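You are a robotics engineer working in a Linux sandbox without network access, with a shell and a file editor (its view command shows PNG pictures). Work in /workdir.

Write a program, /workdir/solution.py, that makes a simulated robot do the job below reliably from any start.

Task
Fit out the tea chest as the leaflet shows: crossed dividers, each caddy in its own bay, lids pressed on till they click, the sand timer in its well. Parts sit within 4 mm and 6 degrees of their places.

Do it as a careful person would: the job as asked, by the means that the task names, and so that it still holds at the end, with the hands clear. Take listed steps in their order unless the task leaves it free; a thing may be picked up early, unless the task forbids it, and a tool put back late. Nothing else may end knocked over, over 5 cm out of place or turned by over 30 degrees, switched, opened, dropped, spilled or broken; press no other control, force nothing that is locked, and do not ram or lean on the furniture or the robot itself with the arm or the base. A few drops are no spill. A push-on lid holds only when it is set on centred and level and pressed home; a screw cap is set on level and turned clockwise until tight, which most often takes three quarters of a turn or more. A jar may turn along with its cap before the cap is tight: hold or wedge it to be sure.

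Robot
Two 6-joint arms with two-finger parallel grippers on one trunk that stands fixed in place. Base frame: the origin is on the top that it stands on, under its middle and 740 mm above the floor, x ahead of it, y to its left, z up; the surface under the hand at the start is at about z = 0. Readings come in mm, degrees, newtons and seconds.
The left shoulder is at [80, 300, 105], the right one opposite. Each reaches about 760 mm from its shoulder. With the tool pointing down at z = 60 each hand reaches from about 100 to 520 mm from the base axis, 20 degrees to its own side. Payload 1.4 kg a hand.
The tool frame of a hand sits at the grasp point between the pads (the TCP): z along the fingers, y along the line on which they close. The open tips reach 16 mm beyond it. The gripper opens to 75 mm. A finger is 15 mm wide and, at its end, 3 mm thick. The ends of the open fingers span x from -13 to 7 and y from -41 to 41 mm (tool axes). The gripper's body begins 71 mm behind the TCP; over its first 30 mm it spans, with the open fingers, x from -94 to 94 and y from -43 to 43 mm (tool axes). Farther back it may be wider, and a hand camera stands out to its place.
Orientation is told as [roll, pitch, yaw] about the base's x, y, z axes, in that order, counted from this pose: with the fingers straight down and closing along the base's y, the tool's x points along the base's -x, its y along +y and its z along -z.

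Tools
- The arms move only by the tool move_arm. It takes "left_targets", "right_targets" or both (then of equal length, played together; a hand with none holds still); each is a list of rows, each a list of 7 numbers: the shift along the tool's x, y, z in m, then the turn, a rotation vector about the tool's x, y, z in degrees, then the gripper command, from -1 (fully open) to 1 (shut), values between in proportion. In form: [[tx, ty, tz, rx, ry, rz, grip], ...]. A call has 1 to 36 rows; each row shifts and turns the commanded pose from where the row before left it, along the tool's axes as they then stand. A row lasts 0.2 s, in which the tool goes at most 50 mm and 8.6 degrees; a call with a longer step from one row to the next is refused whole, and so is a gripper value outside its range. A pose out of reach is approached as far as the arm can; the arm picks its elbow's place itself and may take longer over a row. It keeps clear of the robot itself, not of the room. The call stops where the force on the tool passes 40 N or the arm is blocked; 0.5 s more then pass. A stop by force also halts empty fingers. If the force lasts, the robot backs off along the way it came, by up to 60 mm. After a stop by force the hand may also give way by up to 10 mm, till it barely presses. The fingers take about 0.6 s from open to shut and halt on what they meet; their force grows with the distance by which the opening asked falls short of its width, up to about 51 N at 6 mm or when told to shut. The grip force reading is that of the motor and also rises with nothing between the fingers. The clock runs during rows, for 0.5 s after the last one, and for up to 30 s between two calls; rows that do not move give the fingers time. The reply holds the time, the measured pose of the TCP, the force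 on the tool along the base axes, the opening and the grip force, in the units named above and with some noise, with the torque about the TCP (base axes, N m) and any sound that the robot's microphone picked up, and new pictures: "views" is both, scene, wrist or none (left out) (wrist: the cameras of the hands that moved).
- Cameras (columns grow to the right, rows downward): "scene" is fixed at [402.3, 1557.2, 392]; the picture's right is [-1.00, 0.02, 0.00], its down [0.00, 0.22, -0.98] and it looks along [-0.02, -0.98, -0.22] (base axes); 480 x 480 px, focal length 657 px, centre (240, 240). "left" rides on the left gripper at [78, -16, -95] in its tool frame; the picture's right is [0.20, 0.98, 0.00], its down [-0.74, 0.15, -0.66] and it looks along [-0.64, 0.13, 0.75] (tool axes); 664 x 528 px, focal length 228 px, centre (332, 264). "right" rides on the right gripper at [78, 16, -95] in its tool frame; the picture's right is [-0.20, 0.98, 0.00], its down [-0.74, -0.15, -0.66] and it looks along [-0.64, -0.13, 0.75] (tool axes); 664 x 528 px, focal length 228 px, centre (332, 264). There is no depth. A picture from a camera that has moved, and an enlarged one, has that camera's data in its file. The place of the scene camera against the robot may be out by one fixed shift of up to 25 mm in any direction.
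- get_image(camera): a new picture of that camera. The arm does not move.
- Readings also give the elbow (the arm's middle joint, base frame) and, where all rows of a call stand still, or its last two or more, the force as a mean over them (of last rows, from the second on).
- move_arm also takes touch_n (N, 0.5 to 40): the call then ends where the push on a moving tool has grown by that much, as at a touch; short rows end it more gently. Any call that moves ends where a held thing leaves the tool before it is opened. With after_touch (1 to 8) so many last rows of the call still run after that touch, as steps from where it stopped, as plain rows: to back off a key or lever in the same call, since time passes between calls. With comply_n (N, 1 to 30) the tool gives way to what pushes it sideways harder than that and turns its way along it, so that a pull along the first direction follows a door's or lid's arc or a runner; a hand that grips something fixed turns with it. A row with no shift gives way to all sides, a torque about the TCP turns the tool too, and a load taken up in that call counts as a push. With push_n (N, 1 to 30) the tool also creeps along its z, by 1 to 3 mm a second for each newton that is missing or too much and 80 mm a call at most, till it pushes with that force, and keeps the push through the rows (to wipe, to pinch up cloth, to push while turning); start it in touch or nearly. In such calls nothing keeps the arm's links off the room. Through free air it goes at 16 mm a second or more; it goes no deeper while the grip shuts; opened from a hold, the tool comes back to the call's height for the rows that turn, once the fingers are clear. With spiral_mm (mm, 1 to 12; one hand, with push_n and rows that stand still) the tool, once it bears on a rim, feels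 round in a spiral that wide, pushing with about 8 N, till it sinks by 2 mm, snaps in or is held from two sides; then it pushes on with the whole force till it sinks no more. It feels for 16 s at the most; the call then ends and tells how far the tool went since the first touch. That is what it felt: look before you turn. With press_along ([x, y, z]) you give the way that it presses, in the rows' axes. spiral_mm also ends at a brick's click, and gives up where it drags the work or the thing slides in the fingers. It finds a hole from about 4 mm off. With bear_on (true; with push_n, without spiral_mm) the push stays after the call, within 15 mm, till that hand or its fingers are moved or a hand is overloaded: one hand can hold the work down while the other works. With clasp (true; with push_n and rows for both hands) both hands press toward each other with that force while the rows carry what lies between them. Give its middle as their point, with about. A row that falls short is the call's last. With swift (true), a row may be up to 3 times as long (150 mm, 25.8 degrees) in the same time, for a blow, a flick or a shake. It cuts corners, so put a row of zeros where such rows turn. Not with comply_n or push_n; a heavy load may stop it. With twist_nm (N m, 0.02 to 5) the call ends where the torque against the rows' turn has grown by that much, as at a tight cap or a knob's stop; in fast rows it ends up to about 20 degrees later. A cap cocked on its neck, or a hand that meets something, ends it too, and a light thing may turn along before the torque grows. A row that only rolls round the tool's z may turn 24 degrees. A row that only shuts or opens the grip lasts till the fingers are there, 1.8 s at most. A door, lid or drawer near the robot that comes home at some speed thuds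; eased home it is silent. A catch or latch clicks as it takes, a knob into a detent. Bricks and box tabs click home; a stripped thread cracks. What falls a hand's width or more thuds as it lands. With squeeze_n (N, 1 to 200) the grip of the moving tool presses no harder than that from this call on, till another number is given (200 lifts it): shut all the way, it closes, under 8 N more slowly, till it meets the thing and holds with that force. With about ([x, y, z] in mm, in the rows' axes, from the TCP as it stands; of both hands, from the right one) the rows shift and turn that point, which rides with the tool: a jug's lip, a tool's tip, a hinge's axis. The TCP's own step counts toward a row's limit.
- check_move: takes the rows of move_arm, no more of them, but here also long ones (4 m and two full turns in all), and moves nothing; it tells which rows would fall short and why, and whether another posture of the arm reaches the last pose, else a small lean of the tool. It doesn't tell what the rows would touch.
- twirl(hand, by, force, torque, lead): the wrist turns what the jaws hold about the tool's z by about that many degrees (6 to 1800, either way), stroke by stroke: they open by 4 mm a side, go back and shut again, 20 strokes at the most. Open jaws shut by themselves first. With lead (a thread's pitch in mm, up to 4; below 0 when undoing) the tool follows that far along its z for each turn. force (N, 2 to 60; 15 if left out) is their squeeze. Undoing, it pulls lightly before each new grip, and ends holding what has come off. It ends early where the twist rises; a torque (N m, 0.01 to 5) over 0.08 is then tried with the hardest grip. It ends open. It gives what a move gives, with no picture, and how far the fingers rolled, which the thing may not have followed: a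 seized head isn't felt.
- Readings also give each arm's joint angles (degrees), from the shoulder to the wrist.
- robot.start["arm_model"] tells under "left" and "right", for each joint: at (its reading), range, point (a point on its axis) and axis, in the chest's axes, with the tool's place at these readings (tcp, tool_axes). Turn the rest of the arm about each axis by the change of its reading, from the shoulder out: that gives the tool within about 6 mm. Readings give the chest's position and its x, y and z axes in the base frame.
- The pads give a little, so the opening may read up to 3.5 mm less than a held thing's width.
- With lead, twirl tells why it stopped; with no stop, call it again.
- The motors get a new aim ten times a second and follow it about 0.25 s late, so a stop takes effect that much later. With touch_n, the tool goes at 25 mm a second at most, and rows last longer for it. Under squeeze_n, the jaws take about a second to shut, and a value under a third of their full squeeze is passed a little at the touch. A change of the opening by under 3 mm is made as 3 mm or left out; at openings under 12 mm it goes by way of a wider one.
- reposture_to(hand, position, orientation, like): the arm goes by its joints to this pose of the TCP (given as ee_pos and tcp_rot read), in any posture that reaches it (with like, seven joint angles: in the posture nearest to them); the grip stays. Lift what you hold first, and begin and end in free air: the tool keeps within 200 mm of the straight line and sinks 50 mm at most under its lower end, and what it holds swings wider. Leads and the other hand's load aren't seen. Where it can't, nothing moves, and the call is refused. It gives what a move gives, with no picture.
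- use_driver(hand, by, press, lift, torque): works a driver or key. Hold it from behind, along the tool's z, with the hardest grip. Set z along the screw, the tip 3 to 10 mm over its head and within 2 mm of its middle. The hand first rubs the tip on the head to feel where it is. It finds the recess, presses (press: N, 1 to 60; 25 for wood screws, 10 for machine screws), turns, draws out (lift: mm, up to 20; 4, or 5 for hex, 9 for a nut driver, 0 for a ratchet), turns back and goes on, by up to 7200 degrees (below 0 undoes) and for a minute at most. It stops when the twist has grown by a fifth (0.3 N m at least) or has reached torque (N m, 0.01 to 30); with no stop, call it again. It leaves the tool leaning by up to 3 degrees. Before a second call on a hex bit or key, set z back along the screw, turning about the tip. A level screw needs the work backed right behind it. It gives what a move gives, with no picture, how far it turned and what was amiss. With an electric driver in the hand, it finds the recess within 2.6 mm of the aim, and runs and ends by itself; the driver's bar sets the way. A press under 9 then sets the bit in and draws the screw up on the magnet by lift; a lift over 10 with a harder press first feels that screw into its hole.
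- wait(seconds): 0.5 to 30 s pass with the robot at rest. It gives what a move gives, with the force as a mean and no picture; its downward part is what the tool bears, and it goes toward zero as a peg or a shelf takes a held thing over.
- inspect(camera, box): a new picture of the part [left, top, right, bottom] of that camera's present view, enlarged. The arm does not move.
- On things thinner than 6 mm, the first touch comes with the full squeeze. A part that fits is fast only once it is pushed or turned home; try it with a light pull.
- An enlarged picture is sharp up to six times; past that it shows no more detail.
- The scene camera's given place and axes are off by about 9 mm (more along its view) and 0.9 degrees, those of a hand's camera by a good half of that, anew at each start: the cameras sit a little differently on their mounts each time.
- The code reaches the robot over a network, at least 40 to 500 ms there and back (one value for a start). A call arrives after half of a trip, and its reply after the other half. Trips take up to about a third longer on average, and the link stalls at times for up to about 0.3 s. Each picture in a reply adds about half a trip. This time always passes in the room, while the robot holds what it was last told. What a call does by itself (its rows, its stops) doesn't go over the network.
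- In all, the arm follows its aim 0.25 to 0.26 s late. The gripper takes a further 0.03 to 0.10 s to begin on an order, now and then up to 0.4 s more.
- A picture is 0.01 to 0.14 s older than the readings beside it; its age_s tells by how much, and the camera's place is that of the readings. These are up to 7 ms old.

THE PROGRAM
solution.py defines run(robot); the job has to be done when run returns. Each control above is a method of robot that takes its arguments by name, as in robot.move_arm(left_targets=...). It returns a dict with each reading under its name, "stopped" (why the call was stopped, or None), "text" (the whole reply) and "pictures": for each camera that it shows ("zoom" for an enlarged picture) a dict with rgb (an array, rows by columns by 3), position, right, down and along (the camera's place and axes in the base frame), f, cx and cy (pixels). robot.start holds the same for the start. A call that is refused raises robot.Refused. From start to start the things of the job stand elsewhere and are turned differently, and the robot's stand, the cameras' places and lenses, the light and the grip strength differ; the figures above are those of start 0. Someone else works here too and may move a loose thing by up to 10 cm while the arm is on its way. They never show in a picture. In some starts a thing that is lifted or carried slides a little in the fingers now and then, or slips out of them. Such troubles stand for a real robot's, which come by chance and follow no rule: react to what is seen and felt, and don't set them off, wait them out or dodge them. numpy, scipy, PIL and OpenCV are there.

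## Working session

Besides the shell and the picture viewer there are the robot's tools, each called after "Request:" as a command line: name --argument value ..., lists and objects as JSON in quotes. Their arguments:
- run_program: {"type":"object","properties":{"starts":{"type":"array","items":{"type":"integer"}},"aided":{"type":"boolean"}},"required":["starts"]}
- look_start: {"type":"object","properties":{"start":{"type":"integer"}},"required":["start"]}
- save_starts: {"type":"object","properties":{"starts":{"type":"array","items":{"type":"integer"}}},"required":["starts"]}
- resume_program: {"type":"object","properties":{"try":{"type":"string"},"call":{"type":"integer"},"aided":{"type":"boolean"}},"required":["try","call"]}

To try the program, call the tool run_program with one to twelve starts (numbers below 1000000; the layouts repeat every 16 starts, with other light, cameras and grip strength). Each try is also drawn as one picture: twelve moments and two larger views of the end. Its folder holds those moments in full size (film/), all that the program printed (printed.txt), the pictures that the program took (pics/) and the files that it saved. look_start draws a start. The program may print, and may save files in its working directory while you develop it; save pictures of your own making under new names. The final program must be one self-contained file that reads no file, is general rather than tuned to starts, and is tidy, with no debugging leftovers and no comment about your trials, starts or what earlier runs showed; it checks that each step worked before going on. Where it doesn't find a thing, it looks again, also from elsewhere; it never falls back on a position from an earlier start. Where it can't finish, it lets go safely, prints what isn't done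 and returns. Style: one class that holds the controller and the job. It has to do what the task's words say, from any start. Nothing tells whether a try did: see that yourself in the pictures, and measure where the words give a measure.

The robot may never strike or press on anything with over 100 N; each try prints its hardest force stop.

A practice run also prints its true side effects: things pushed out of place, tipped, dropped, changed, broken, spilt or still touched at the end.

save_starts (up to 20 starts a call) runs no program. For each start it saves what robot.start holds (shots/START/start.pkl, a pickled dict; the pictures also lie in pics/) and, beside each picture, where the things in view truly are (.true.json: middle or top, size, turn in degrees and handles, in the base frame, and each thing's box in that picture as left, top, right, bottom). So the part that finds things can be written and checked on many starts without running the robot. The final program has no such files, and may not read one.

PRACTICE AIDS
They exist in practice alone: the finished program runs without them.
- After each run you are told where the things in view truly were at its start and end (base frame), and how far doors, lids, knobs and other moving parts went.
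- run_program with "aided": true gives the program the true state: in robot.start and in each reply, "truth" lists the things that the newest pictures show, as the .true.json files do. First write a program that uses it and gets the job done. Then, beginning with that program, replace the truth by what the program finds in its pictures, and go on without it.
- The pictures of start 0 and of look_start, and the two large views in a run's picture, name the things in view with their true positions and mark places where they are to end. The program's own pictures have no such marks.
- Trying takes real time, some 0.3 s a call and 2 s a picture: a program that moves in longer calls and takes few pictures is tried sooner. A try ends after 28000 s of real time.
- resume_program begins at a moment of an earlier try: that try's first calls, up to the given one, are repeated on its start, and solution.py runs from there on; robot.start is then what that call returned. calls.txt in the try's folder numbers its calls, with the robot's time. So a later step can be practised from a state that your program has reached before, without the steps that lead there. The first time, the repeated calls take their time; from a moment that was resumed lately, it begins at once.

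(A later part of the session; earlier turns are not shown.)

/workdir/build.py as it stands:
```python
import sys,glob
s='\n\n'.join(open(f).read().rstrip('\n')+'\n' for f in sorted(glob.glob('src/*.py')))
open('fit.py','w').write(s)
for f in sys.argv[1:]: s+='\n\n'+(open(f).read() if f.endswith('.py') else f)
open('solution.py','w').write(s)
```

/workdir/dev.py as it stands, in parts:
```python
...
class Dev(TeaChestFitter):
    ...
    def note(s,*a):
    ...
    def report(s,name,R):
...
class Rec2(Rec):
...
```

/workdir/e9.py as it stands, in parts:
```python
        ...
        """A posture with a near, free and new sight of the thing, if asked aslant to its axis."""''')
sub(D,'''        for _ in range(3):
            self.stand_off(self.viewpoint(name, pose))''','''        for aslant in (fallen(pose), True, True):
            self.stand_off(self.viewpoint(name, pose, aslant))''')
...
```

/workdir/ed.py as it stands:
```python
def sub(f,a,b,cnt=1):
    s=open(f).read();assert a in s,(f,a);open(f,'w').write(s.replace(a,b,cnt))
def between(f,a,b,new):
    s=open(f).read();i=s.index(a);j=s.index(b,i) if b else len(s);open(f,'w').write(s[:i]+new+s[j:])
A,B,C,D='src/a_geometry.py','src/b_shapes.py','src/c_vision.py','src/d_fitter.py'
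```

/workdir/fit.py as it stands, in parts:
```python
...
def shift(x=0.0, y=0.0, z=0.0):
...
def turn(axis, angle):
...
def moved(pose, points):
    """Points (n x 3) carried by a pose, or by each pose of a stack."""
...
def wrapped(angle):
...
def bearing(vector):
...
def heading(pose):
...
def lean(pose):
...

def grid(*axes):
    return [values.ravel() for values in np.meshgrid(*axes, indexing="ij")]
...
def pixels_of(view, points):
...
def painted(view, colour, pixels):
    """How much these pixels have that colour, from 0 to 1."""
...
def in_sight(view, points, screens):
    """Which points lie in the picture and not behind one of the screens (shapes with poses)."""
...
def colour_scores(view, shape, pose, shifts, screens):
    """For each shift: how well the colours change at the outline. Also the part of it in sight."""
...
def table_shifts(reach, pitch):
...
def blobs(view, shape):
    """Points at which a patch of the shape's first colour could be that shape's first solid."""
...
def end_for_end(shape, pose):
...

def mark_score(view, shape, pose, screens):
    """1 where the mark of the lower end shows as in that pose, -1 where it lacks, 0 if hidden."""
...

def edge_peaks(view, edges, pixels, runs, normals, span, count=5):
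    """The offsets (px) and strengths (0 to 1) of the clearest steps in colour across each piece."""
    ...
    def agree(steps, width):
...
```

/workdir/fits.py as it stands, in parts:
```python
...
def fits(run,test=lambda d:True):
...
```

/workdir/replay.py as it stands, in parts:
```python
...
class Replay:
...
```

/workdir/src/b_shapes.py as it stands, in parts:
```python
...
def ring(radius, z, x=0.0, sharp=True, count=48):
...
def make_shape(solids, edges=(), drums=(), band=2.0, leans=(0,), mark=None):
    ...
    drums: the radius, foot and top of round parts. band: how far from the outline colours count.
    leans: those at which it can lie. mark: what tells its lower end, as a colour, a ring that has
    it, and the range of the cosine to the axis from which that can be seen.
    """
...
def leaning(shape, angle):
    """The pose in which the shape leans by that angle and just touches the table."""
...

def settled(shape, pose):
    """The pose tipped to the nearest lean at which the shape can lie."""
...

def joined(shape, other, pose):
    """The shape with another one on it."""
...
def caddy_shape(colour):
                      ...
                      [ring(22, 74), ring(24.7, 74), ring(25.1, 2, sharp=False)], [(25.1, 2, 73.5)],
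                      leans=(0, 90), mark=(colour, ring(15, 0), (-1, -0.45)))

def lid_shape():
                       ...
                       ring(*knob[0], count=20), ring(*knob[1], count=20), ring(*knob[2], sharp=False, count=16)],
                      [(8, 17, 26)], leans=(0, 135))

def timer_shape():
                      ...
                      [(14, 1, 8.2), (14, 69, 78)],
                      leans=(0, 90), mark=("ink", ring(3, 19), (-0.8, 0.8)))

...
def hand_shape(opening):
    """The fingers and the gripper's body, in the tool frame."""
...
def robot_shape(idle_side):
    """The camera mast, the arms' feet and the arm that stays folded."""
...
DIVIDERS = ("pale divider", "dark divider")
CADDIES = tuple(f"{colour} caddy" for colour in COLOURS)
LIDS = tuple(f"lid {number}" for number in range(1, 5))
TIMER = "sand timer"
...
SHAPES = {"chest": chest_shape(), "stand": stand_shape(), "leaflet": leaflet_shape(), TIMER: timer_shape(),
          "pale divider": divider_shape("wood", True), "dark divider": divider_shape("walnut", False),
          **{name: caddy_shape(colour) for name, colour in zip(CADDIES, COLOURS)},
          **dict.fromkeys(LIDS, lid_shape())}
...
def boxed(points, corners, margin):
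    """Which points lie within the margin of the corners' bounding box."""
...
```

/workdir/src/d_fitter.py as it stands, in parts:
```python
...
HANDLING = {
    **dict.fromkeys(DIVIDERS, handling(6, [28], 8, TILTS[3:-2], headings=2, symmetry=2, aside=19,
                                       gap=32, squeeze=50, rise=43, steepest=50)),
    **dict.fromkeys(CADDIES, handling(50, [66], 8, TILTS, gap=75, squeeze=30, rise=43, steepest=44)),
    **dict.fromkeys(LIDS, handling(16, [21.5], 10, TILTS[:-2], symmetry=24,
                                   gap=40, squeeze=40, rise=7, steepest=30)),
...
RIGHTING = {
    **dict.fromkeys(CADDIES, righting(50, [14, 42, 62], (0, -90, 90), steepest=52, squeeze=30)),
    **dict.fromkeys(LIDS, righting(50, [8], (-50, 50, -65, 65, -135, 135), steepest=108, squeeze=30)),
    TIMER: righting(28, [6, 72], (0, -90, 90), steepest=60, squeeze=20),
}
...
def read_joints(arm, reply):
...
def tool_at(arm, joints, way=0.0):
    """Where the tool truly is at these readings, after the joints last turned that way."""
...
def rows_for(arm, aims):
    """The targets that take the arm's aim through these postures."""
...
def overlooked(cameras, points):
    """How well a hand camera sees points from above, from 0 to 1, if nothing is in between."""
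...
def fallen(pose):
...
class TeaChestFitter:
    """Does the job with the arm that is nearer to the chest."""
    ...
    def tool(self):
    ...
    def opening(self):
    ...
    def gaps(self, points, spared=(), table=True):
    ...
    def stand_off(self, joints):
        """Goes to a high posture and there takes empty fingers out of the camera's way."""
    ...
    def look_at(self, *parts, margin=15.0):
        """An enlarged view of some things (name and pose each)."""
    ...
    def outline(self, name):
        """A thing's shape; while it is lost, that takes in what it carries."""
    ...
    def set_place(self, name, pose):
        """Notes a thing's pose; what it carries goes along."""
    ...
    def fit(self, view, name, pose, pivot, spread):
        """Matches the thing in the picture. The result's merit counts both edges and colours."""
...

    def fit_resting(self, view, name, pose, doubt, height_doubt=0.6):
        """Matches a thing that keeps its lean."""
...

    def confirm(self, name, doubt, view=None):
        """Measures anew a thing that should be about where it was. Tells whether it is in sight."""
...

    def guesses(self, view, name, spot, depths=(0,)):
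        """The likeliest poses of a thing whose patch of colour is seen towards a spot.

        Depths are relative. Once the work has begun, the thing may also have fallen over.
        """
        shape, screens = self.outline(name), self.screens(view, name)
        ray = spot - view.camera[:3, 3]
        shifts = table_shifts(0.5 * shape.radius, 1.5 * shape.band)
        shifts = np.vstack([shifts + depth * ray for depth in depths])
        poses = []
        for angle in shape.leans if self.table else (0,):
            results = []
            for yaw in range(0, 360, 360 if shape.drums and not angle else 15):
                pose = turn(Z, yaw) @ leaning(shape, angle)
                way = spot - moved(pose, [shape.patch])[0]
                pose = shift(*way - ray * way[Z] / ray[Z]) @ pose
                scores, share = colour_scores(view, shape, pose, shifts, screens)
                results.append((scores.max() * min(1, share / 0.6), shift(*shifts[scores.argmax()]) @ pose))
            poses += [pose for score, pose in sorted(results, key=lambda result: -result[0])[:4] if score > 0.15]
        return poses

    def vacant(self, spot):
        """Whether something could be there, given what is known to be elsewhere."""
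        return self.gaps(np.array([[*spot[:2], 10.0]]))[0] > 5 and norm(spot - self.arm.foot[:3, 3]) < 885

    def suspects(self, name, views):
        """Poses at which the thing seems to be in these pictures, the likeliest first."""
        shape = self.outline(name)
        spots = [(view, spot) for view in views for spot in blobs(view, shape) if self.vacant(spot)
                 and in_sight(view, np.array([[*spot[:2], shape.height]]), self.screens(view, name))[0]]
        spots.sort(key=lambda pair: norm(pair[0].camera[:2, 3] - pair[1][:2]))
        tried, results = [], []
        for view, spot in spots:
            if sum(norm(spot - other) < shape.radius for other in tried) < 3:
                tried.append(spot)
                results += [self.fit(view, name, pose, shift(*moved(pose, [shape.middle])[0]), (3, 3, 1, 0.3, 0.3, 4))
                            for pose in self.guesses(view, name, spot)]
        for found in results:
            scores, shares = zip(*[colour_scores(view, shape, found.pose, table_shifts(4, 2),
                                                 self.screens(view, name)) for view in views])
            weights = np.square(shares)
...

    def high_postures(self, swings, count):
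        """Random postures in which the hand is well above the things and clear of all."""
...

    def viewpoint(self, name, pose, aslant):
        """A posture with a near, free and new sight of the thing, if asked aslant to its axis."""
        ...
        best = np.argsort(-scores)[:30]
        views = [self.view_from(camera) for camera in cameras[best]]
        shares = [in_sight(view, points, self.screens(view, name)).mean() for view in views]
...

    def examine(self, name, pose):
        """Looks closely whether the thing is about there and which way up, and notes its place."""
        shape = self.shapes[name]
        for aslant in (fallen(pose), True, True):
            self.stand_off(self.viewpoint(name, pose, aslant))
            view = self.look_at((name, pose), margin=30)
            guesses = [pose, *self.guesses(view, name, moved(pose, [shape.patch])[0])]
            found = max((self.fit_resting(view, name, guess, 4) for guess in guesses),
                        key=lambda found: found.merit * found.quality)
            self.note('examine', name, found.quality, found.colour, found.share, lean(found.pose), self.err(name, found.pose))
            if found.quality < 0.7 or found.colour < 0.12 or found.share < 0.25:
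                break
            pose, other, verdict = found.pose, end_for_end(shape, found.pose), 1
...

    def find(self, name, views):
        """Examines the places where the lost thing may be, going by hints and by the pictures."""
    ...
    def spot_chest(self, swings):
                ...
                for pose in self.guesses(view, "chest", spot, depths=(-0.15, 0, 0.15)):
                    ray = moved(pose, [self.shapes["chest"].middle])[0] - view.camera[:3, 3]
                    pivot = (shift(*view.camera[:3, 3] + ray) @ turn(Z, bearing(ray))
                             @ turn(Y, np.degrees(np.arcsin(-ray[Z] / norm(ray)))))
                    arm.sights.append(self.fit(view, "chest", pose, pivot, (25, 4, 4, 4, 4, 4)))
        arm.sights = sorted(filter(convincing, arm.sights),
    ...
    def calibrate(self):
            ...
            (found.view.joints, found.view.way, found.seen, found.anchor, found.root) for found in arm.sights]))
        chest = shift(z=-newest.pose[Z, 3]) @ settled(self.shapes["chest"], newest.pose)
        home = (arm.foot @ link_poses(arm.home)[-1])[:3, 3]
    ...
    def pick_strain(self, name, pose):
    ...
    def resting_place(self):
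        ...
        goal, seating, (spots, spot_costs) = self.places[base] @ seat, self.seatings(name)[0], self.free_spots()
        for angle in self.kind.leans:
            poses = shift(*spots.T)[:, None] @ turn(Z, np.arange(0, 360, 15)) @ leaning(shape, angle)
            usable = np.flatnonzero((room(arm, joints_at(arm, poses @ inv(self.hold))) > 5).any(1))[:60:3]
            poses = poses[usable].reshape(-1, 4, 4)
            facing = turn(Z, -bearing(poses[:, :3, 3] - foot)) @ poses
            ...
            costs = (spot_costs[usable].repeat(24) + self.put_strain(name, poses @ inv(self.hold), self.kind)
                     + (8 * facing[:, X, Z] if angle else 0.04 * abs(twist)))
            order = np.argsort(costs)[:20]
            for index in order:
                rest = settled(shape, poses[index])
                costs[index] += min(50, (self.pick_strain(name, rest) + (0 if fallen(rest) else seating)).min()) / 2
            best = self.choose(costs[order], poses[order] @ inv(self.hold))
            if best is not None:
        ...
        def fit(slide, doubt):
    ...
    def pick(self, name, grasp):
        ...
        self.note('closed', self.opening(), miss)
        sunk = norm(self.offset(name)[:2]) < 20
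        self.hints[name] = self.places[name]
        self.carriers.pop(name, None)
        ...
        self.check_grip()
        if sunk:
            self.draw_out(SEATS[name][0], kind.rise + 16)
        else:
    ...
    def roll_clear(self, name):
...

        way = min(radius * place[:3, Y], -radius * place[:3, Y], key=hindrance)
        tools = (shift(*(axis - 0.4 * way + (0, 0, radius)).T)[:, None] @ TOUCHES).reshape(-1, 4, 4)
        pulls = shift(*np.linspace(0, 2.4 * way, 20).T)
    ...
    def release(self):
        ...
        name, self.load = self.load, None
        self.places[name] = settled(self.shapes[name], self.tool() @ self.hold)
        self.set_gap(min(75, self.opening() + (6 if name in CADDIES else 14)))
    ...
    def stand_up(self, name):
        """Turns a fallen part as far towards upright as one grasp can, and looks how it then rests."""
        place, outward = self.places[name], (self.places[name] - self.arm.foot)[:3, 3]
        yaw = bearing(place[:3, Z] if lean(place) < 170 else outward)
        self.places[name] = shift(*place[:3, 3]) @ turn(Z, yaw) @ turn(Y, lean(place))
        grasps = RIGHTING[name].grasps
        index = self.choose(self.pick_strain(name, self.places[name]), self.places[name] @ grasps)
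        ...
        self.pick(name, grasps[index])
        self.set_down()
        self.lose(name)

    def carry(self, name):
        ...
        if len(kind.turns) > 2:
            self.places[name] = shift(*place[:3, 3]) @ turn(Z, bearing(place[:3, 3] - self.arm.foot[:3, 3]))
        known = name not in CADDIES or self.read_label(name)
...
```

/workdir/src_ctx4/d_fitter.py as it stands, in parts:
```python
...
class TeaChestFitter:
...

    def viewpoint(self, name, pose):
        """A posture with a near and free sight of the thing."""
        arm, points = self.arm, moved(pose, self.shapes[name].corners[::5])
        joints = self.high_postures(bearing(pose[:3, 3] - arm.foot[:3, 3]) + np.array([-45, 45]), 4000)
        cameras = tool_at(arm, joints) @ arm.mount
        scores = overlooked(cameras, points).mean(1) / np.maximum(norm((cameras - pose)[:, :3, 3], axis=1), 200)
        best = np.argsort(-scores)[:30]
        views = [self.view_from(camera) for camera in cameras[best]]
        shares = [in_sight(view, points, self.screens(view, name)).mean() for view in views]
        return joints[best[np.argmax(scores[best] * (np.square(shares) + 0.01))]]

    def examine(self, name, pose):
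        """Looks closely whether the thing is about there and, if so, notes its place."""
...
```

```bash
cd /workdir && cat > fl <<'E'
#!/bin/bash
./lg $1 "TROUBLE|CRASH|END|rest|Error|DROP|stand up|DEFEAT|roll|REPLY" 100 | grep -v thud | uniq -f2 | sed 's/TROUBLE //; s/ is not where it was//; s/ [0-9]*s\]/]/; s/\.[0-9]*\([] ]\)/\1/g; s/  */ /g' | awk '/DROP/{print $1,$2,$3; getline; if ($0 !~ /Missing/) print; next} {print}'
E
chmod +x fl; ./fl 029
```

```text
== runs/029_start0
[85] DROP sand
[98] stand up sand timer -150 -44 180 72 4 [-105 -29 156 26 39 54]
[112] rest 0 [ 80 120] 8.78
[143] DROP sand
[156] stand up sand timer -84 84 0 6 40 [-122 -17 142 55 4 -60]
[170] rest 90 [137 109] 6.84
[185] stand up sand timer -127 52 345 72 11 [-131 10 138 61 27 -62]
[195] Setback('the fingers do not get round the sand timer')
[196] stand up sand timer -127 -52 180 72 4 [-113 -18 145 57 36 101]
[212] rest 0 [100 120] 9.24
[242] DROP lid
[270] DROP lid
[298] DROP lid
[361] REPLY None {'left hand out of reach, approached as far as the arm can': 'row 14 (row 14: j
[361] DROP lid
[389] DROP blue
[402] stand up blue caddy -125 -92 180 14 40 [-62 20 103 57 -3 50]
[416] rest 90 [312 -18 ] -2.19
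[427] stand up blue caddy -158 -44 180 42 6 [-62 1 136 1 21 24]
[441] rest 0 [140 0] 8.02
[467] DROP blue
[480] stand up blue caddy -38 108 0 62 40 [-91 27 91 45 -11 -32]
[494] rest 90 [315 9] 5.18
[505] stand up blue caddy -116 -44 180 42 4 [-69 20 108 46 45 83]
[519] rest 0 [140 0] 7.98
[529] END
== runs/029_start12
[88] DROP sand
[107] stand up sand timer -65 92 0 72 40 [-30 42 68 62 0 -49]
[121] rest 90 [ 499 -326] 5.66
[132] stand up sand timer 82 92 0 72 40 [-9 30 88 54 4 70]
[151] rest 90 [ 499 -366] 2.79
[162] stand up sand timer 88 -60 180 72 8 [ -13 37 78 67 -27 -107]
[176] rest 0 [ 480 -400] 5.17
[205] DROP sand
[218] stand up sand timer -98 52 0 72 5 [-54 47 76 67 37 -60]
[232] rest 0 [ 440 -400] 2.86
[341] REPLY None {'right hand out of reach, approached as far as the arm can': "row 10 (row 10: 
[341] DROP lid
[364] REPLY None {'right hand out of reach, approached as far as the arm can': 'row 14 (row 14: 
[364] DROP lid
[398] REPLY None {'right hand out of reach, approached as far as the arm can': 'row 1 (row 1: jo
[409] CRASH ~~~~~~^^^^^^^^^^^^^^^^^^^^^^^^^
ValueError: operands could not be broadcast together with remapped shapes [original->remapped]: (4,4
== runs/029_start3
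[91] DROP sand
[110] stand up sand timer 153 -92 180 6 40 [-27 14 114 54 -0 -25]
[124] rest 90 [ 437 -469] -3.02
[135] stand up sand timer 11 100 0 72 40 [-25 18 106 45 0 6]
[153] rest 90 [ 427 -432] 3.23
[163] stand up sand timer 85 60 0 72 9 [-14 42 81 74 -26 51]
[177] rest 0 [ 400 -459] 1.32
[206] DROP sand
[222] stand up sand timer 55 92 0 72 40 [-7 44 66 68 0 42]
[236] rest 90 [ 447 -412] 1.34
[249] stand up sand timer 82 92 0 72 40 [-21 28 93 58 0 63]
[267] rest 90 [ 427 -432] 1.18
[278] stand up sand timer 87 60 0 72 12 [-13 42 83 71 -27 53]
[292] rest 0 [ 400 -459] 1.39
[321] DROP lid
[334] stand up lid 1 148 -92 180 8 6 [ 74 16 117 10 -26 -34]
[339] Missing('the lid 3')
[348] stand up lid 1 148 -92 180 8 1 [ 74 16 116 11 -26 -34]
[362] rest 50 [210 57] 29.19
[388] REPLY None {'right hand out of reach, approached as far as the arm can': 'row 14 (row 14: 
[388] DROP lid
[419] DROP lid
[442] CRASH ~~~~~~^^^^^^^^^^^^^^^^^^^^^^^^^
ValueError: operands could not be broadcast together with remapped shapes [original->remapped]: (4,4
== runs/029_start7
[85] DROP sand
[98] stand up sand timer 8 92 0 6 40 [-49 47 62 72 -1 6]
[112] rest 90 [413 -20 ] 6.33
[123] stand up sand timer 91 -100 180 72 41 [-59 47 63 72 9 -90]
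[141] rest 90 [340 -39 ] 1.26
[441] REPLY None {'left hand out of reach, approached as far as the arm can': "row 22 (row 22: 
[442] DEFEAT not found: sand timer
[446] CRASH Traceback (most recent call last):
KeyError: 'sand timer'
```

```bash
cd /workdir && grep -A8 CRASH runs/029_start3/log.txt | head -12 | cut -c1-150; grep -v " fit" runs/029_start3/log.txt | awk -F'[[ ]' '$2>=91 && $2<=165' | cut -c1-110; python th.py 029_start3 91 165 timer; python th.py 029_start12 88 165 timer;  python th.py 029_start7 120 200 timer; ls runs/029_start7/o01[56]*
```

```text
[442 102s] CRASH          ~~~~~~^^^^^^^^^^^^^^^^^^^^^^^^^
  File "solution.py", line 1447, in pick
    self.visit(name, grasp)
    ~~~~~~~~~~^^^^^^^^^^^^^
  File "solution.py", line 1422, in visit
    self.stand_off(self.way_up(self.posture(self.places[name] @ grasp @ shift(z=-35)))[-1])
                   ~~~~~~~~~~~^^^^^^^^^^^^^^^^^^^^^^^^^^^^^^^^^^^^^^^^^^^^^^^^^^^^^^^^
  File "solution.py", line 932, in way_up
    pivot = shift(*tool[:3, 3]) @ turn(Z, joints[0])
[91 24s] DROP sand timer [ 359.82 -445.41  156.41]
[93 24s] TROUBLE Missing('the sand timer is not where it was')
[98 25s] examine sand timer 0.12 0.00 1.00 0.00 [ 2.3 -2.   2.1 25. ]
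[100 26s] find sand timer 20 | b0.52 q0.92 c0.69 [-71.9  80.1  15.2 -86.9] | b0.52 q0.92 c0.69 [-71.9  80.1  1
[103 27s] examine sand timer 1.00 0.92 0.22 90.00 [ 21.6 -33.4  15.6 -90.4]
[106 27s] examine sand timer 0.54 0.72 0.40 90.00 [ 38.1  59.2  15.1 -10.4]
[109 28s] examine sand timer 0.73 0.80 1.00 90.00 [-27.8  28.4  15.1  90.8]
[109 28s] verdict -0.93
[110 29s] stand up sand timer 153.47 -92 180.00 6 40.27 [-27.  14. 114.  54.  -0. -25.]
[121 30s] closed 27.40 [-0.47  0.26  0.02 -0.12 -0.23  0.05]
[124 37s] rest 90 [ 437.67 -469.99] -3.02
[134 38s] examine sand timer 0.99 0.97 0.59 90.00 [ 10.4 -48.1   2.7 125. ]
[134 38s] verdict 1.00
[135 38s] stand up sand timer 11.32 100 0.00 72 40.07 [-25.  18. 106.  45.   0.   6.]
[150 39s] closed 27.40 [ 0.71  0.86 -0.02  0.05  0.19 -0.29]
[153 46s] rest 90 [ 427.58 -432.32] 3.23
[162 47s] examine sand timer 0.93 0.84 0.58 90.00 [-30.5 -29.5   2.8 -90.7]
[162 47s] verdict 1.00
[163 48s] stand up sand timer 85.52 60 0.00 72 9.73 [-14.  42.  81.  74. -26.  51.]
91 timer 364 -428 119 -18 24 | 92 timer 288 -378 14 -141 90 | 93 timer 286 -380 14 -141 90 | 121 timer 286 -380 14 -142 90 | 122 timer 287 -380 30 -142 90 | 125 timer 399 -458 33 -109 86 | 127 timer 400 -459 24 -109 85 | 128 timer 400 -460 17 -109 85 | 129 timer 401 -460 14 -107 90 | 150 timer 401 -459 14 -108 90 | 151 timer 402 -460 32 -108 90 | 154 timer 350 -506 30 134 89 | 156 timer 349 -507 14 134 90 | 
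88 timer 458 -379 119 -156 24 | 89 timer 468 -450 14 -172 90 | 118 timer 468 -450 14 -173 90 | 119 timer 469 -451 30 -173 90 | 121 timer 466 -451 31 -173 90 | 122 timer 480 -357 29 151 89 | 124 timer 481 -357 20 151 89 | 125 timer 482 -359 14 150 90 | 148 timer 483 -359 14 150 90 | 149 timer 482 -359 30 150 90 | 152 timer 443 -454 115 -29 89 | 153 timer 449 -457 30 -29 89 | 155 timer 450 -457 14 -30 90 | 
120 timer 381 -43 14 -59 90 | 138 timer 382 -43 14 -61 89 | 139 timer 381 -43 28 -61 89 | 141 timer 381 -43 28 -62 89 | 142 timer 339 72 41 41 101 | 144 timer 339 68 33 59 112 | 145 timer 339 67 30 63 117 | 
runs/029_start7/o0151.jpg
runs/029_start7/o0153.jpg
runs/029_start7/o0156.jpg
runs/029_start7/o0158.jpg
runs/029_start7/o0160.jpg
runs/029_start7/o0163.jpg
runs/029_start7/o0166.jpg
runs/029_start7/o0169.jpg
```

```bash
cd /workdir && python mont.py v/a.png 3 0.6 runs/029_start3/o0103.jpg runs/029_start3/o0109.jpg runs/029_start7/o0156.jpg
```

```text
(no output)
```

View /workdir/v/a.png

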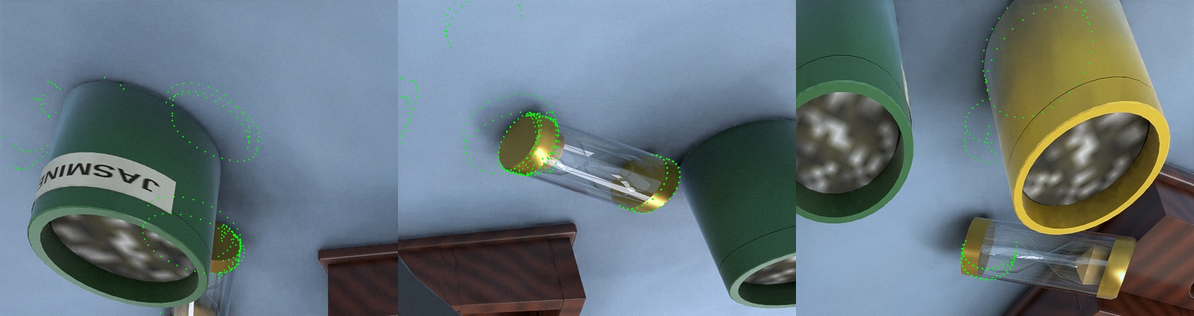

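```bash
cd /workdir && cat > e10.py <<'E'
from ed import *
sub(B,'leans=(0, 90), mark=(colour, ring(15, 0), (-1, -0.45))','leans=(0, 25, 58, 90), mark=(colour, ring(15, 0), 0.78, (-1, -0.52))')
sub(B,'leans=(0, 90), mark=("ink", ring(3, 19), (-0.8, 0.8))','leans=(0, 30, 60, 90, 120), mark=("ink", ring(4, 19), 0.4, (-0.7, 0.7))')
sub(B,'leans=(0, 135)','leans=(0, 25, 60, 95, 135)')
sub(B,'''    leans: those at which it can lie. mark: what tells its lower end, as a colour, a ring that has
    it, and the range of the cosine to the axis from which that can be seen.''','''    leans: those at which it is looked for after a fall. mark: what tells its lower end, as a colour,
    a ring, the share of the ring that has that colour, and the cosines to the axis from which it shows.''')
between(B,'def settled(','def joined(','')
sub(A,'''def grid(''','''def levelled(pose, limit=25.0):
    """The pose set upright, unless it leans by more than the limit."""
    return shift(*pose[:3, 3]) @ turn(Z, heading(pose)) if lean(pose) < limit else pose


def grid(''')
between(C,'def mark_score(','def edge_peaks(','''def mark_faces(shape, pose, cameras):
    """Whether the mark of the lower end is turned so that a camera can see it."""
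    _, marks, _, (low, high) = shape.mark
    rays = (inv(pose) @ cameras)[..., :3, 3] - marks[:, :3].mean(0)
    cosine = rays[..., Z] / norm(rays, axis=-1)
    return (low < cosine) & (cosine < high)


def mark_score(view, shape, pose, screens):
    """1 where the mark of the lower end shows as in that pose, -1 where it lacks, 0 if hidden."""
    colour, marks, least, _ = shape.mark
    points = moved(pose, marks[:, :3])
    share = painted(view, colour, pixels_of(view, points)[None]).mean()
    seen = mark_faces(shape, pose, view.camera) and in_sight(view, points, screens).mean() > 0.9
    return seen * np.clip((share - least) / 0.2, -1, 1)


def along_ray(view, point):
    """A frame at the point whose x leads away from the camera."""
    ray = point - view.camera[:3, 3]
    return shift(*point) @ turn(Z, bearing(ray)) @ turn(Y, np.degrees(np.arcsin(-ray[Z] / norm(ray))))


''')
sub(D,'settled(self.shapes["chest"], newest.pose)','levelled(newest.pose, 90)')
sub(D,'settled(self.shapes[name], self.tool() @ self.hold)','levelled(self.tool() @ self.hold)')
between(D,'''                    ray = moved(pose, [self.shapes["chest"].middle])''','''                    arm.sights.append(self.fit(view, "chest"''','''                    pivot = along_ray(view, moved(pose, [self.shapes["chest"].middle])[0])
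''')
between(D,'    def fit_resting(','    def confirm(','''    def fit_resting(self, view, name, pose, doubt):
        """Matches a thing near that pose; what stands upright is taken to stay so."""
        shape = self.shapes[name]
        if lean(pose) > 1:
            return self.fit(view, name, pose, pose @ shift(*shape.middle), [doubt] * 3 + [1.5 * doubt] * 2 + [0.01])
        spread = (doubt, doubt, 0.6 * doubt, 0.4, 0.4, 0.01 if shape.drums else 0.4 * doubt)
        found = self.fit(view, name, pose, pose @ shift(z=shape.height), spread)
        found.pose = levelled(found.pose @ shift(z=shape.height)) @ shift(z=-shape.height)
        return found

    def fit_guess(self, view, name, pose):
        """Matches a thing of which the lean is only guessed. A lean has to explain the picture better."""
        if lean(pose) < 1:
            return self.fit_resting(view, name, pose, 4)
        pivot = along_ray(view, moved(pose, [self.shapes[name].middle])[0])
        found = self.fit(view, name, pose, pivot, (7, 4, 4, 8, 8, 8))
        found.pose = levelled(found.pose, 7)
        found.quality -= 0.06
        return found

''')
between(D,'    def guesses(','    def high_postures(','''    def guesses(self, view, name, spot, depths=(0,)):
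        """The likeliest poses of a thing whose patch of colour is seen towards a spot.

        Depths are relative. Once the work has begun, a part may lean, lie or rest on other things.
        """
        shape, screens = self.outline(name), self.screens(view, name)
        ray, leans = spot - view.camera[:3, 3], shape.leans if self.table else (0,)
        poses = []
        for angle in leans:
            results = []
            for yaw in range(0, 360, 20 if angle else 360 if shape.drums else 15):
                pose = turn(Z, yaw) @ leaning(shape, angle)
                way = spot - moved(pose, [shape.patch])[0]
                pose = shift(*way - ray * way[Z] / ray[Z]) @ pose
                rises = np.outer(depths, ray)
                if len(leans) > 1:
                    rises = np.outer(range(0, 90, 17), ray / ray[Z])
                    rises = rises[self.gaps(moved(pose, shape.corners[::6]) + rises[:, None]).min(1) < 12]
                shifts = (table_shifts(0.5 * shape.radius, 1.5 * shape.band) + rises[:, None]).reshape(-1, 3)
                scores, share = colour_scores(view, shape, pose, shifts, screens)
                results.append((scores.max() * min(1, share / 0.6), shift(*shifts[scores.argmax()]) @ pose))
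            results.sort(key=lambda result: -result[0])
            poses += [pose for score, pose in results[:2 if angle else 4] if score > 0.15]
        return poses

    def vacant(self, point):
        """Whether something could be there, given what is known to be elsewhere."""
        return self.gaps(point[None], table=False)[0] > 3 and norm(point - self.arm.foot[:3, 3]) < 885

    def spots(self, name, view):
        """The patches of the thing's colour in a picture that known things do not explain."""
        shape, screens = self.outline(name), self.screens(view, name)
        if self.table:
            screens = [(other, pose) for other, pose in screens
                       if other.solids[0].colour in (shape.solids[0].colour, "paper", "black")]
        return [spot for spot in blobs(view, shape) if (self.table or self.vacant(np.append(spot[:2], 10)))
                and in_sight(view, np.array([[*spot[:2], shape.height]]), screens)[0]]

    def suspects(self, name, views):
        """Poses at which the thing seems to be in these pictures, the likeliest first."""
        shape = self.outline(name)
        spots = sorted(((view, spot) for view in views for spot in self.spots(name, view)),
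                       key=lambda pair: norm(pair[0].camera[:2, 3] - pair[1][:2]))
        tried, results = [], []
        for view, spot in spots:
            if sum(norm(spot - other) < shape.radius for other in tried) < 3:
                tried.append(spot)
                results += [self.fit_guess(view, name, pose) for pose in self.guesses(view, name, spot)]
        for found in results:
            scores, shares = zip(*[colour_scores(view, shape, found.pose, table_shifts(4, 2),
                                                 self.screens(view, name)) for view in views])
            weights = np.square(shares)
            found.belief = found.quality * np.max(scores, 1) @ weights / (weights.sum() + 0.1)
        self.report(name, results)
        return [found.pose for found in sorted(results, key=lambda found: -found.belief)
                if found.belief > 0.08 and self.vacant(moved(found.pose, [shape.middle])[0])]

''')
between(D,'    def viewpoint(','        views = [self.view_from','''    def viewpoint(self, name, pose):
        """A posture with a near, free and new sight of the thing and, where that matters, of its mark."""
        arm, shape = self.arm, self.shapes[name]
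        joints = self.high_postures(bearing(pose[:3, 3] - arm.foot[:3, 3]) + np.array([-45, 45]), 4000)
        cameras, points = tool_at(arm, joints) @ arm.mount, moved(pose, shape.corners[::5])
        scores = overlooked(cameras, points).mean(1) / np.maximum(norm((cameras - pose)[:, :3, 3], axis=1), 200)
        for camera in self.outlooks:
            scores *= np.clip(norm((cameras - camera)[:, :3, 3], axis=1) / 100, 0.5, 1)
        if shape.mark and self.table:
            scores *= 0.5 + sum(mark_faces(shape, end, cameras) for end in (pose, end_for_end(shape, pose)))
        best = np.argsort(-scores)[:100]
''')
sub(D,'''        for aslant in (fallen(pose), True, True):
            self.stand_off(self.viewpoint(name, pose, aslant))''','''        for _ in range(3):
            self.stand_off(self.viewpoint(name, pose))''')
sub(D,'self.fit_resting(view, name, guess, 4) for','self.fit_guess(view, name, guess) for')
sub(D,'''            if found.quality < 0.7 or found.colour < 0.12 or found.share < 0.25:
''','''            if (found.quality < 0.7 or found.colour < 0.12 or found.share < 0.25
                    or not self.vacant(moved(found.pose, [shape.middle])[0])):
''')
sub(D,'8 * facing[:, X, Z]','20 * facing[:, X, Z]')
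sub(D,'''            for index in order:
                rest = settled(shape, poses[index])
                costs[index] += min(50, (self.pick_strain(name, rest) + (0 if fallen(rest) else seating)).min()) / 2
''','''            if not angle:
                costs[order] += [min(50, (self.pick_strain(name, pose) + seating).min()) / 2 for pose in poses[order]]
''')
sub(D,'''self.places[name] = shift(*place[:3, 3]) @ turn(Z, bearing(place[:3, 3] - self.arm.foot[:3, 3]))''','''self.places[name] = place @ turn(Z, bearing((place - self.arm.foot)[:3, 3]) - heading(place))''')
sub(D,'''        yaw = bearing(place[:3, Z] if lean(place) < 170 else outward)
        self.places[name] = shift(*place[:3, 3]) @ turn(Z, yaw) @ turn(Y, lean(place))
''','''        yaw = bearing(place[:3, Z])
        self.places[name] = shift(*place[:3, 3]) @ turn(Z, yaw) @ turn(Y, lean(place))
''')
sub(D,'''        sunk = norm(self.offset(name)[:2]) < 20
''','''        sunk = boxed(moved(inv(self.places["chest"]), [self.places[name][:3, 3]])[:, :2],
                     self.shapes["chest"].corners[:, :2], 0)[0]
''')
sub(D,'''        if sunk:
''','''        if sunk and kind.rise:
''')
E
python e10.py; python build.py; grep -n "def resting_place" -A30 src/d_fitter.py | grep -n leaning
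```

```text
10:762-            poses = shift(*spots.T)[:, None] @ turn(Z, np.arange(0, 360, 15)) @ leaning(shape, angle)
```

```bash
cd /workdir && cat > e11.py <<'E'
from ed import *
sub(D,'self.gaps(point[None], table=False)[0] > 3','self.gaps(point[None], DIVIDERS, table=False)[0] > 3')
sub(D,'return self.fit_resting(view, name, pose, 4)','return self.fit_resting(view, name, pose, 4 if self.shapes[name].drums else 6)')
between(D,'''        place, outward = self.places[name]''','''        self.set_down()
        self.lose(name)''','''        place, grasps = self.places[name], RIGHTING[name].grasps
        index = self.choose(self.pick_strain(name, place) + 8 * abs((place @ grasps)[:, Z, Y]), place @ grasps)
        if index is None:
            self.roll_clear(name)
            return
        self.note('stand up', name, wrapped(bearing(place[:3, Z]) - bearing((place - self.arm.foot)[:3, 3])), lean(place), RIGHTING[name].tilt[index], RIGHTING[name].height[index], self.pick_strain(name, self.places[name])[index])
        self.pick(name, grasps[index])
''')
sub(D,'''        for angle in self.kind.leans:
            poses = shift(*spots.T)[:, None] @ turn(Z, np.arange(0, 360, 15)) @ leaning(shape, angle)
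''','''        for angle in self.kind.leans:
            attitude = leaning(shape, angle) @ turn(Z, 90 - bearing(self.hold[Y, :3]))
            poses = shift(*spots.T)[:, None] @ turn(Z, np.arange(0, 360, 15)) @ attitude
''')
E
python e11.py; python build.py; cat > t4.py <<'E'
from fits import *
import time
from replay import Replay
def test(run,n,name,off=0):
    d=next(fits(run,lambda d:d.n>=n and d.name==name))
    f=TeaChestFitter(Replay(run));f.arm=f.arms[d.arm=='right'];f.arm.mount=d.mount;f.places=dict(d.places);f.lost={name:np.eye(4)};f.table=1;f.shapes['robot']=robot_shape(f.arm.inward);d.view.hand=hand_shape(d.opening)
    f.report=lambda name,R:[print('  ',f'b{r.belief:.2f} q{r.quality:.2f} c{r.colour:.2f} s{r.share:.2f}',moved(r.pose,[SHAPES[name].middle])[0].round(),lean(r.pose).round()) for r in sorted(R,key=lambda r:-r.belief)[:5]]
    t=time.time();S=f.suspects(name,[d.view]);print(run,d.n,len(f.spots(name,d.view)),len(S),time.time()-t)
test('029_start7',153,TIMER);test('029_start7',156,TIMER);test('029_start7',158,TIMER);test('029_start3',109,TIMER);test('029_start3',330,LIDS[0]);test('028_start0',178,CADDIES[2])
E
python t4.py
```

```text
   b0.45 q0.73 c0.82 s0.58 [350. 100.  26.] 27.0
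   b0.41 q0.66 c0.84 s0.57 [367.  96.  25.] 53.0
   b0.40 q0.72 c0.74 s0.58 [348. 109.  32.] 25.0
   b0.40 q0.67 c0.81 s0.69 [339. 123.  36.] 94.0
   b0.38 q0.71 c0.79 s0.56 [368.  85.  24.] 59.0
029_start7 153 6 15 2.998382091522217
   b0.57 q0.85 c0.74 s1.00 [342.  67.  28.] 117.0
   b0.41 q0.70 c0.64 s1.00 [335.  65.  34.] 63.0
   b0.39 q0.75 c0.85 s0.42 [355.  67.  14.] 87.0
   b0.35 q0.62 c0.71 s0.65 [351.  68.  19.] 98.0
   b0.29 q0.63 c0.56 s0.65 [195.  37. 104.] 0.0
029_start7 156 3 19 2.3409738540649414
   b0.58 q0.84 c0.76 s0.86 [346.  88.  24.] 31.0
   b0.47 q0.79 c0.80 s0.60 [352.  91.  20.] 30.0
   b0.43 q0.74 c0.77 s0.58 [364. 108.  25.] 49.0
   b0.31 q0.64 c0.66 s0.62 [369.  85.  24.] 61.0
   b0.28 q0.64 c0.28 s0.88 [247. 117. 100.] 32.0
029_start7 158 6 21 3.079583168029785
   b0.60 q0.86 c0.77 s1.00 [ 286. -383.   17.] 91.0
   b0.36 q0.56 c0.77 s0.78 [ 331. -429.   11.] 86.0
   b0.30 q0.41 c0.79 s1.00 [ 286. -380.   14.] 90.0
   b0.22 q0.51 c0.50 s0.53 [ 287. -464.   34.] 62.0
   b0.21 q0.48 c0.53 s0.61 [ 296. -467.   32.] 59.0
029_start3 109 2 15 1.2616982460021973
   b0.36 q0.89 c0.47 s0.70 [210. 169.  13.] 0.0
   b0.22 q0.81 c0.18 s0.46 [464. 185.  12.] 0.0
   b0.22 q0.82 c0.22 s0.69 [526.   2.  13.] 0.0
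   b0.21 q0.64 c0.32 s1.00 [200. 145.  37.] 25.0
   b0.21 q0.65 c0.33 s1.00 [198. 143.  39.] 91.0
029_start3 330 4 29 2.7679550647735596
   b0.55 q0.93 c0.68 s0.76 [264.  88.  13.] 94.0
   b0.38 q0.76 c0.59 s0.72 [260.  93.  39.] 92.0
   b0.37 q0.75 c0.56 s0.85 [241.  85.  45.] 78.0
   b0.28 q0.59 c0.54 s0.76 [262.  93.  30.] 58.0
   b0.21 q0.50 c0.50 s0.84 [256.  89.  48.] 29.0
028_start0 179 1 7 1.1525418758392334
```

```bash
cd /workdir && cat > e12.py <<'E'
from ed import *
between(D,'    def examine(','    def find(','''    def right_way_up(self, view, name, pose):
        """The pose, or the same end for end, as the thing's mark shows; None if it does not tell."""
        shape, screens = self.shapes[name], self.screens(view, name)
        if not shape.mark:
            return pose
        other = end_for_end(shape, pose)
        verdict = mark_score(view, shape, pose, screens) - mark_score(view, shape, other, screens)
        self.note('verdict', verdict)
        return pose if verdict > 0.5 else other if verdict < -0.5 else None

    def examine(self, name, pose):
        """Looks closely whether the thing is about there and, if so, notes its place.

        Once things may have fallen, two sights have to agree.
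        """
        shape = self.shapes[name]
        for _ in range(4):
            self.stand_off(self.viewpoint(name, pose))
            view = self.look_at((name, pose), margin=30)
            guesses = [pose, *self.guesses(view, name, moved(pose, [shape.patch])[0])]
            found = max((self.fit_guess(view, name, guess) for guess in guesses),
                        key=lambda found: found.merit * found.quality)
            before, now = moved(np.array([pose, found.pose]), [shape.middle])[:, 0]
            self.note('examine', name, found.quality, found.colour, found.share, lean(found.pose), now.round(), norm(now - before))
            if found.quality < 0.7 or found.colour < 0.12 or found.share < 0.25 or not self.vacant(now):
                break
            pose = found.pose
            sure = self.right_way_up(view, name, pose) if self.table else pose
            if not self.table or (sure is not None and norm(now - before) < 8):
                self.set_place(name, sure)
                return
        self.dismissed.append((shape, pose[:2, 3]))

''')
sub(D,'''        way = min(radius * place[:3, Y], -radius * place[:3, Y], key=hindrance)
''','''        way = min(radius * turn(Z, bearing(place[:3, Z]) + np.array([0, 180]))[:, :3, Y], key=hindrance)
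''')
E
python e12.py; cat > x6.py <<'E'
class Drop(Dev):
    """Development only: lets go of loads on the way, to practise the recovery."""
    def send(s,aims,**k):
        if s.load and len(aims)>12 and not k and s.budget.get(s.load,0)>0 and s.kind is HANDLING[s.load]:
            s.budget[s.load]-=1;n=int(s.rng.uniform(.15,.75)*len(aims))
            s.arm.gap=min(75,s.opening()+6);rows=rows_for(s.arm,aims[:min(n+3,36)]);key=list(rows)[0]
            for r in rows[key][:-3]: r[6]=1
            s.reply=s.robot.move_arm(**rows);s.arm.aim=s.arm.joints=read_joints(s.arm,s.reply);s.arm.gap=0
            s.note('DROP',s.load,s.tool()[:3,3]);return False
        return super().send(aims,**k)
    def fit_parts(s,names):
        try: super().fit_parts(names)
        except (Defeat,Setback) as e:
            s.note('DEFEAT',e)
            for n in list(s.lost): s.places[n]=shift(-500,0);del s.lost[n];s.carriers[n]='robot'
            if s.load: s.withdraw()
            if names is CADDIES: s.fit_parts((TIMER,));raise
def run(robot):
    import traceback
    d=Drop(Rec2(robot));d.rng=np.random.default_rng(int(robot.start['left_ee_pos'][0]*10));d.budget={n:1 for n in (*CADDIES,*LIDS,TIMER)}
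    try: d.run()
    except Exception as e: d.note('CRASH',traceback.format_exc()[-700:])
    d.note('END',len(d.done),d.reply['clock'])
E
python build.py dev.py x6.py
```

```text
(no output)
```

Request:
run_program --starts '[1,2,4,6,8]' --aided true

```text
start 1: the program ran to its end; ended at 1514 s after 1023 calls; force stops 0; side effects: caddy green was dropped, not set down; caddy yellow was dropped, not set down; caddy blue was dropped, not set down; picture: runs/030_start1/film.png
truly, at the start (base frame, mm): tea chest middle [265.0, 173.0, 26.0], turned -53.0 degrees; pale divider middle [476.0, 281.0, 30.0], turned -46.0 degrees; dark divider middle [439.0, 245.0, 30.0], turned -46.0 degrees; tea caddy middle [87.0, -155.0, 37.0], turned -102.0 degrees; tea caddy middle [360.0, 330.0, 37.0], turned -59.0 degrees; tea caddy middle [229.0, 1.0, 37.0], turned -47.0 degrees; tea caddy middle [325.0, -128.0, 37.0], turned -127.0 degrees; sand timer middle [118.0, 153.0, 39.0], turned 44.0 degrees; caddy lid middle [504.0, 453.0, 14.0], turned 75.0 degrees; caddy lid middle [749.0, 372.0, 14.0], turned 128.0 degrees; caddy lid middle [471.0, 127.0, 14.0], turned 131.0 degrees; caddy lid middle [623.0, 265.0, 14.0], turned 24.0 degrees; divider stand middle [457.0, 263.0, 10.0], turned -136.0 degrees; leaflet middle [603.0, -39.0, 133.0], turned -134.0 degrees
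truly, at the end (base frame, mm): tea chest middle [265.0, 173.0, 26.0], turned -53.0 degrees; pale divider middle [252.0, 191.0, 31.0], turned -53.0 degrees; dark divider middle [251.0, 191.0, 31.0], turned 37.0 degrees; tea caddy middle [256.0, 232.0, 46.0], turned -55.0 degrees; tea caddy middle [292.0, 185.0, 46.0], turned -52.0 degrees; tea caddy middle [209.0, 196.0, 46.0], turned -52.0 degrees; tea caddy middle [247.0, 149.0, 46.0], turned -54.0 degrees; sand timer middle [306.0, 119.0, 48.0], turned 47.0 degrees; caddy lid middle [247.0, 149.0, 90.0], turned 161.0 degrees; caddy lid middle [209.0, 196.0, 90.0], turned 81.0 degrees; caddy lid middle [256.0, 232.0, 90.0], turned 101.0 degrees; caddy lid middle [292.0, 185.0, 90.0], turned -103.0 degrees; divider stand middle [459.0, 265.0, 10.0], turned -135.0 degrees

start 2: the program ran to its end; ended at 1891 s after 937 calls; force stops 0; side effects: none; picture: runs/030_start2/film.png
truly, at the start (base frame, mm): tea chest middle [384.0, 153.0, 26.0], turned 18.0 degrees; pale divider middle [510.0, 378.0, 30.0], turned -70.0 degrees; dark divider middle [461.0, 361.0, 30.0], turned -70.0 degrees; tea caddy middle [146.0, 263.0, 37.0], turned 138.0 degrees; tea caddy middle [276.0, -57.0, 37.0], turned 78.0 degrees; tea caddy middle [214.0, 80.0, 37.0], turned 104.0 degrees; tea caddy middle [103.0, -118.0, 37.0], turned -171.0 degrees; sand timer middle [197.0, 196.0, 39.0], turned -73.0 degrees; caddy lid middle [783.0, 395.0, 14.0], turned 69.0 degrees; caddy lid middle [768.0, 506.0, 14.0], turned 175.0 degrees; caddy lid middle [568.0, 237.0, 14.0], turned -130.0 degrees; caddy lid middle [643.0, 538.0, 14.0], turned 165.0 degrees; divider stand middle [485.0, 370.0, 10.0], turned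 -160.0 degrees; leaflet middle [548.0, -22.0, 133.0], turned -140.0 degrees
truly, at the end (base frame, mm): tea chest middle [384.0, 153.0, 26.0], turned 18.0 degrees; pale divider middle [363.0, 146.0, 31.0], turned 18.0 degrees; dark divider middle [363.0, 146.0, 31.0], turned -72.0 degrees; tea caddy middle [327.0, 238.0, 25.0], turned 113.0 degrees; tea caddy middle [419.0, 48.0, 25.0], turned -138.0 degrees; tea caddy middle [275.0, -22.0, 25.0], turned 34.0 degrees; tea caddy middle [125.0, -193.0, 25.0], turned -162.0 degrees; sand timer middle [338.0, 160.0, 48.0], turned -103.0 degrees; caddy lid middle [783.0, 395.0, 14.0], turned 69.0 degrees; caddy lid middle [768.0, 506.0, 14.0], turned 175.0 degrees; caddy lid middle [568.0, 237.0, 14.0], turned -130.0 degrees; caddy lid middle [643.0, 538.0, 14.0], turned 165.0 degrees; divider stand middle [486.0, 370.0, 10.0], turned -160.0 degrees
Stopped: not found: green caddy. Not fitted: red caddy, green caddy, blue caddy, yellow caddy, lid 1, lid 2, lid 3, lid 4, sand timer

start 4: the program ran to its end; ended at 670 s after 424 calls; force stops 0; side effects: none; picture: runs/030_start4/film.png
truly, at the start (base frame, mm): tea chest middle [343.0, 177.0, 26.0], turned -111.0 degrees; pale divider middle [513.0, 361.0, 30.0], turned -77.0 degrees; dark divider middle [462.0, 350.0, 30.0], turned -77.0 degrees; tea caddy middle [22.0, 153.0, 37.0], turned -99.0 degrees; tea caddy middle [110.0, 129.0, 37.0], turned -145.0 degrees; tea caddy middle [189.0, 254.0, 37.0], turned 154.0 degrees; tea caddy middle [122.0, 26.0, 37.0], turned -38.0 degrees; sand timer middle [208.0, 6.0, 39.0], turned -143.0 degrees; caddy lid middle [523.0, 608.0, 14.0], turned -165.0 degrees; caddy lid middle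 [258.0, 354.0, 14.0], turned -111.0 degrees; caddy lid middle [663.0, 383.0, 14.0], turned -153.0 degrees; caddy lid middle [265.0, 480.0, 14.0], turned -146.0 degrees; divider stand middle [488.0, 356.0, 10.0], turned -167.0 degrees; leaflet middle [531.0, 18.0, 133.0], turned -141.0 degrees
truly, at the end (base frame, mm): tea chest middle [344.0, 177.0, 26.0], turned -111.0 degrees; pale divider middle [351.0, 199.0, 31.0], turned -111.0 degrees; dark divider middle [352.0, 199.0, 31.0], turned -21.0 degrees; tea caddy middle [65.0, 137.0, 25.0], turned 75.0 degrees; tea caddy middle [366.0, 159.0, 46.0], turned -110.0 degrees; tea caddy middle [334.0, 238.0, 46.0], turned -112.0 degrees; tea caddy middle [204.0, -85.0, 25.0], turned 47.0 degrees; sand timer middle [208.0, 6.0, 39.0], turned -143.0 degrees; caddy lid middle [523.0, 608.0, 14.0], turned -165.0 degrees; caddy lid middle [258.0, 354.0, 14.0], turned -111.0 degrees; caddy lid middle [663.0, 383.0, 14.0], turned -153.0 degrees; caddy lid middle [265.0, 480.0, 14.0], turned -146.0 degrees; divider stand middle [489.0, 356.0, 10.0], turned -167.0 degrees; leaflet middle [531.0, 18.0, 133.0], turned -141.0 degrees
Stopped: row 1 steps farther than a row can; nothing moved. Not fitted: red caddy, yellow caddy, lid 1, lid 2, lid 3, lid 4, sand timer

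start 6: the program ran to its end; ended at 1468 s after 974 calls; force stops 0; side effects: none; picture: runs/030_start6/film.png
truly, at the start (base frame, mm): tea chest middle [384.0, 168.0, 26.0], turned -42.0 degrees; pale divider middle [494.0, 353.0, 30.0], turned -29.0 degrees; dark divider middle [469.0, 308.0, 30.0], turned -29.0 degrees; tea caddy middle [182.0, 40.0, 37.0], turned 45.0 degrees; tea caddy middle [244.0, -39.0, 37.0], turned 124.0 degrees; tea caddy middle [271.0, 58.0, 37.0], turned -29.0 degrees; tea caddy middle [109.0, -46.0, 37.0], turned -35.0 degrees; sand timer middle [241.0, 225.0, 39.0], turned -172.0 degrees; caddy lid middle [188.0, 274.0, 14.0], turned -113.0 degrees; caddy lid middle [582.0, 403.0, 14.0], turned 175.0 degrees; caddy lid middle [311.0, 427.0, 14.0], turned 10.0 degrees; caddy lid middle [529.0, 536.0, 14.0], turned -176.0 degrees; divider stand middle [482.0, 331.0, 10.0], turned -119.0 degrees; leaflet middle [590.0, 68.0, 133.0], turned -136.0 degrees
truly, at the end (base frame, mm): tea chest middle [384.0, 168.0, 26.0], turned -42.0 degrees; pale divider middle [367.0, 183.0, 31.0], turned -42.0 degrees; dark divider middle [367.0, 183.0, 31.0], turned 48.0 degrees; tea caddy middle [364.0, 223.0, 46.0], turned -43.0 degrees; tea caddy middle [409.0, 185.0, 46.0], turned -43.0 degrees; tea caddy middle [326.0, 180.0, 46.0], turned -41.0 degrees; tea caddy middle [370.0, 141.0, 46.0], turned -44.0 degrees; sand timer middle [450.0, 73.0, 14.0], turned 137.0 degrees; caddy lid middle [364.0, 223.0, 90.0], turned -56.0 degrees; caddy lid middle [326.0, 180.0, 90.0], turned -15.0 degrees; caddy lid middle [409.0, 185.0, 90.0], turned 83.0 degrees; caddy lid middle [370.0, 141.0, 90.0], turned 109.0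 degrees; divider stand middle [481.0, 329.0, 10.0], turned -118.0 degrees

start 8: the program ran to its end; ended at 776 s after 399 calls; force stops 0; side effects: none; picture: runs/030_start8/film.png
truly, at the start (base frame, mm): tea chest middle [320.0, 77.0, 26.0], turned 27.0 degrees; pale divider middle [433.0, 306.0, 30.0], turned -54.0 degrees; dark divider middle [391.0, 275.0, 30.0], turned -54.0 degrees; tea caddy middle [93.0, 134.0, 37.0], turned 86.0 degrees; tea caddy middle [140.0, -55.0, 37.0], turned -83.0 degrees; tea caddy middle [204.0, 227.0, 37.0], turned 141.0 degrees; tea caddy middle [137.0, -186.0, 37.0], turned -77.0 degrees; sand timer middle [63.0, -151.0, 39.0], turned 109.0 degrees; caddy lid middle [607.0, 406.0, 14.0], turned 84.0 degrees; caddy lid middle [556.0, 326.0, 14.0], turned 121.0 degrees; caddy lid middle [483.0, 428.0, 14.0], turned -90.0 degrees; caddy lid middle [510.0, 201.0, 14.0], turned 51.0 degrees; divider stand middle [412.0, 290.0, 10.0], turned -144.0 degrees; leaflet middle [516.0, -45.0, 133.0], turned -134.0 degrees
truly, at the end (base frame, mm): tea chest middle [320.0, 77.0, 26.0], turned 27.0 degrees; pale divider middle [300.0, 67.0, 31.0], turned 27.0 degrees; dark divider middle [300.0, 67.0, 31.0], turned -63.0 degrees; tea caddy middle [93.0, 134.0, 37.0], turned 86.0 degrees; tea caddy middle [158.0, 19.0, 37.0], turned -150.0 degrees; tea caddy middle [204.0, 227.0, 37.0], turned 141.0 degrees; tea caddy middle [137.0, -186.0, 37.0], turned -77.0 degrees; sand timer middle [380.0, 108.0, 48.0], turned -180.0 degrees; caddy lid middle [607.0, 406.0, 14.0], turned 84.0 degrees; caddy lid middle [556.0, 326.0, 14.0], turned 121.0 degrees; caddy lid middle [483.0, 428.0, 14.0], turned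 -90.0 degrees; caddy lid middle [510.0, 201.0, 14.0], turned 51.0 degrees; divider stand middle [412.0, 290.0, 10.0], turned -144.0 degrees; leaflet middle [516.0, -45.0, 133.0], turned -134.0 degrees
Stopped: not found: green caddy. Not fitted: red caddy, green caddy, blue caddy, yellow caddy, lid 1, lid 2, lid 3, lid 4
```

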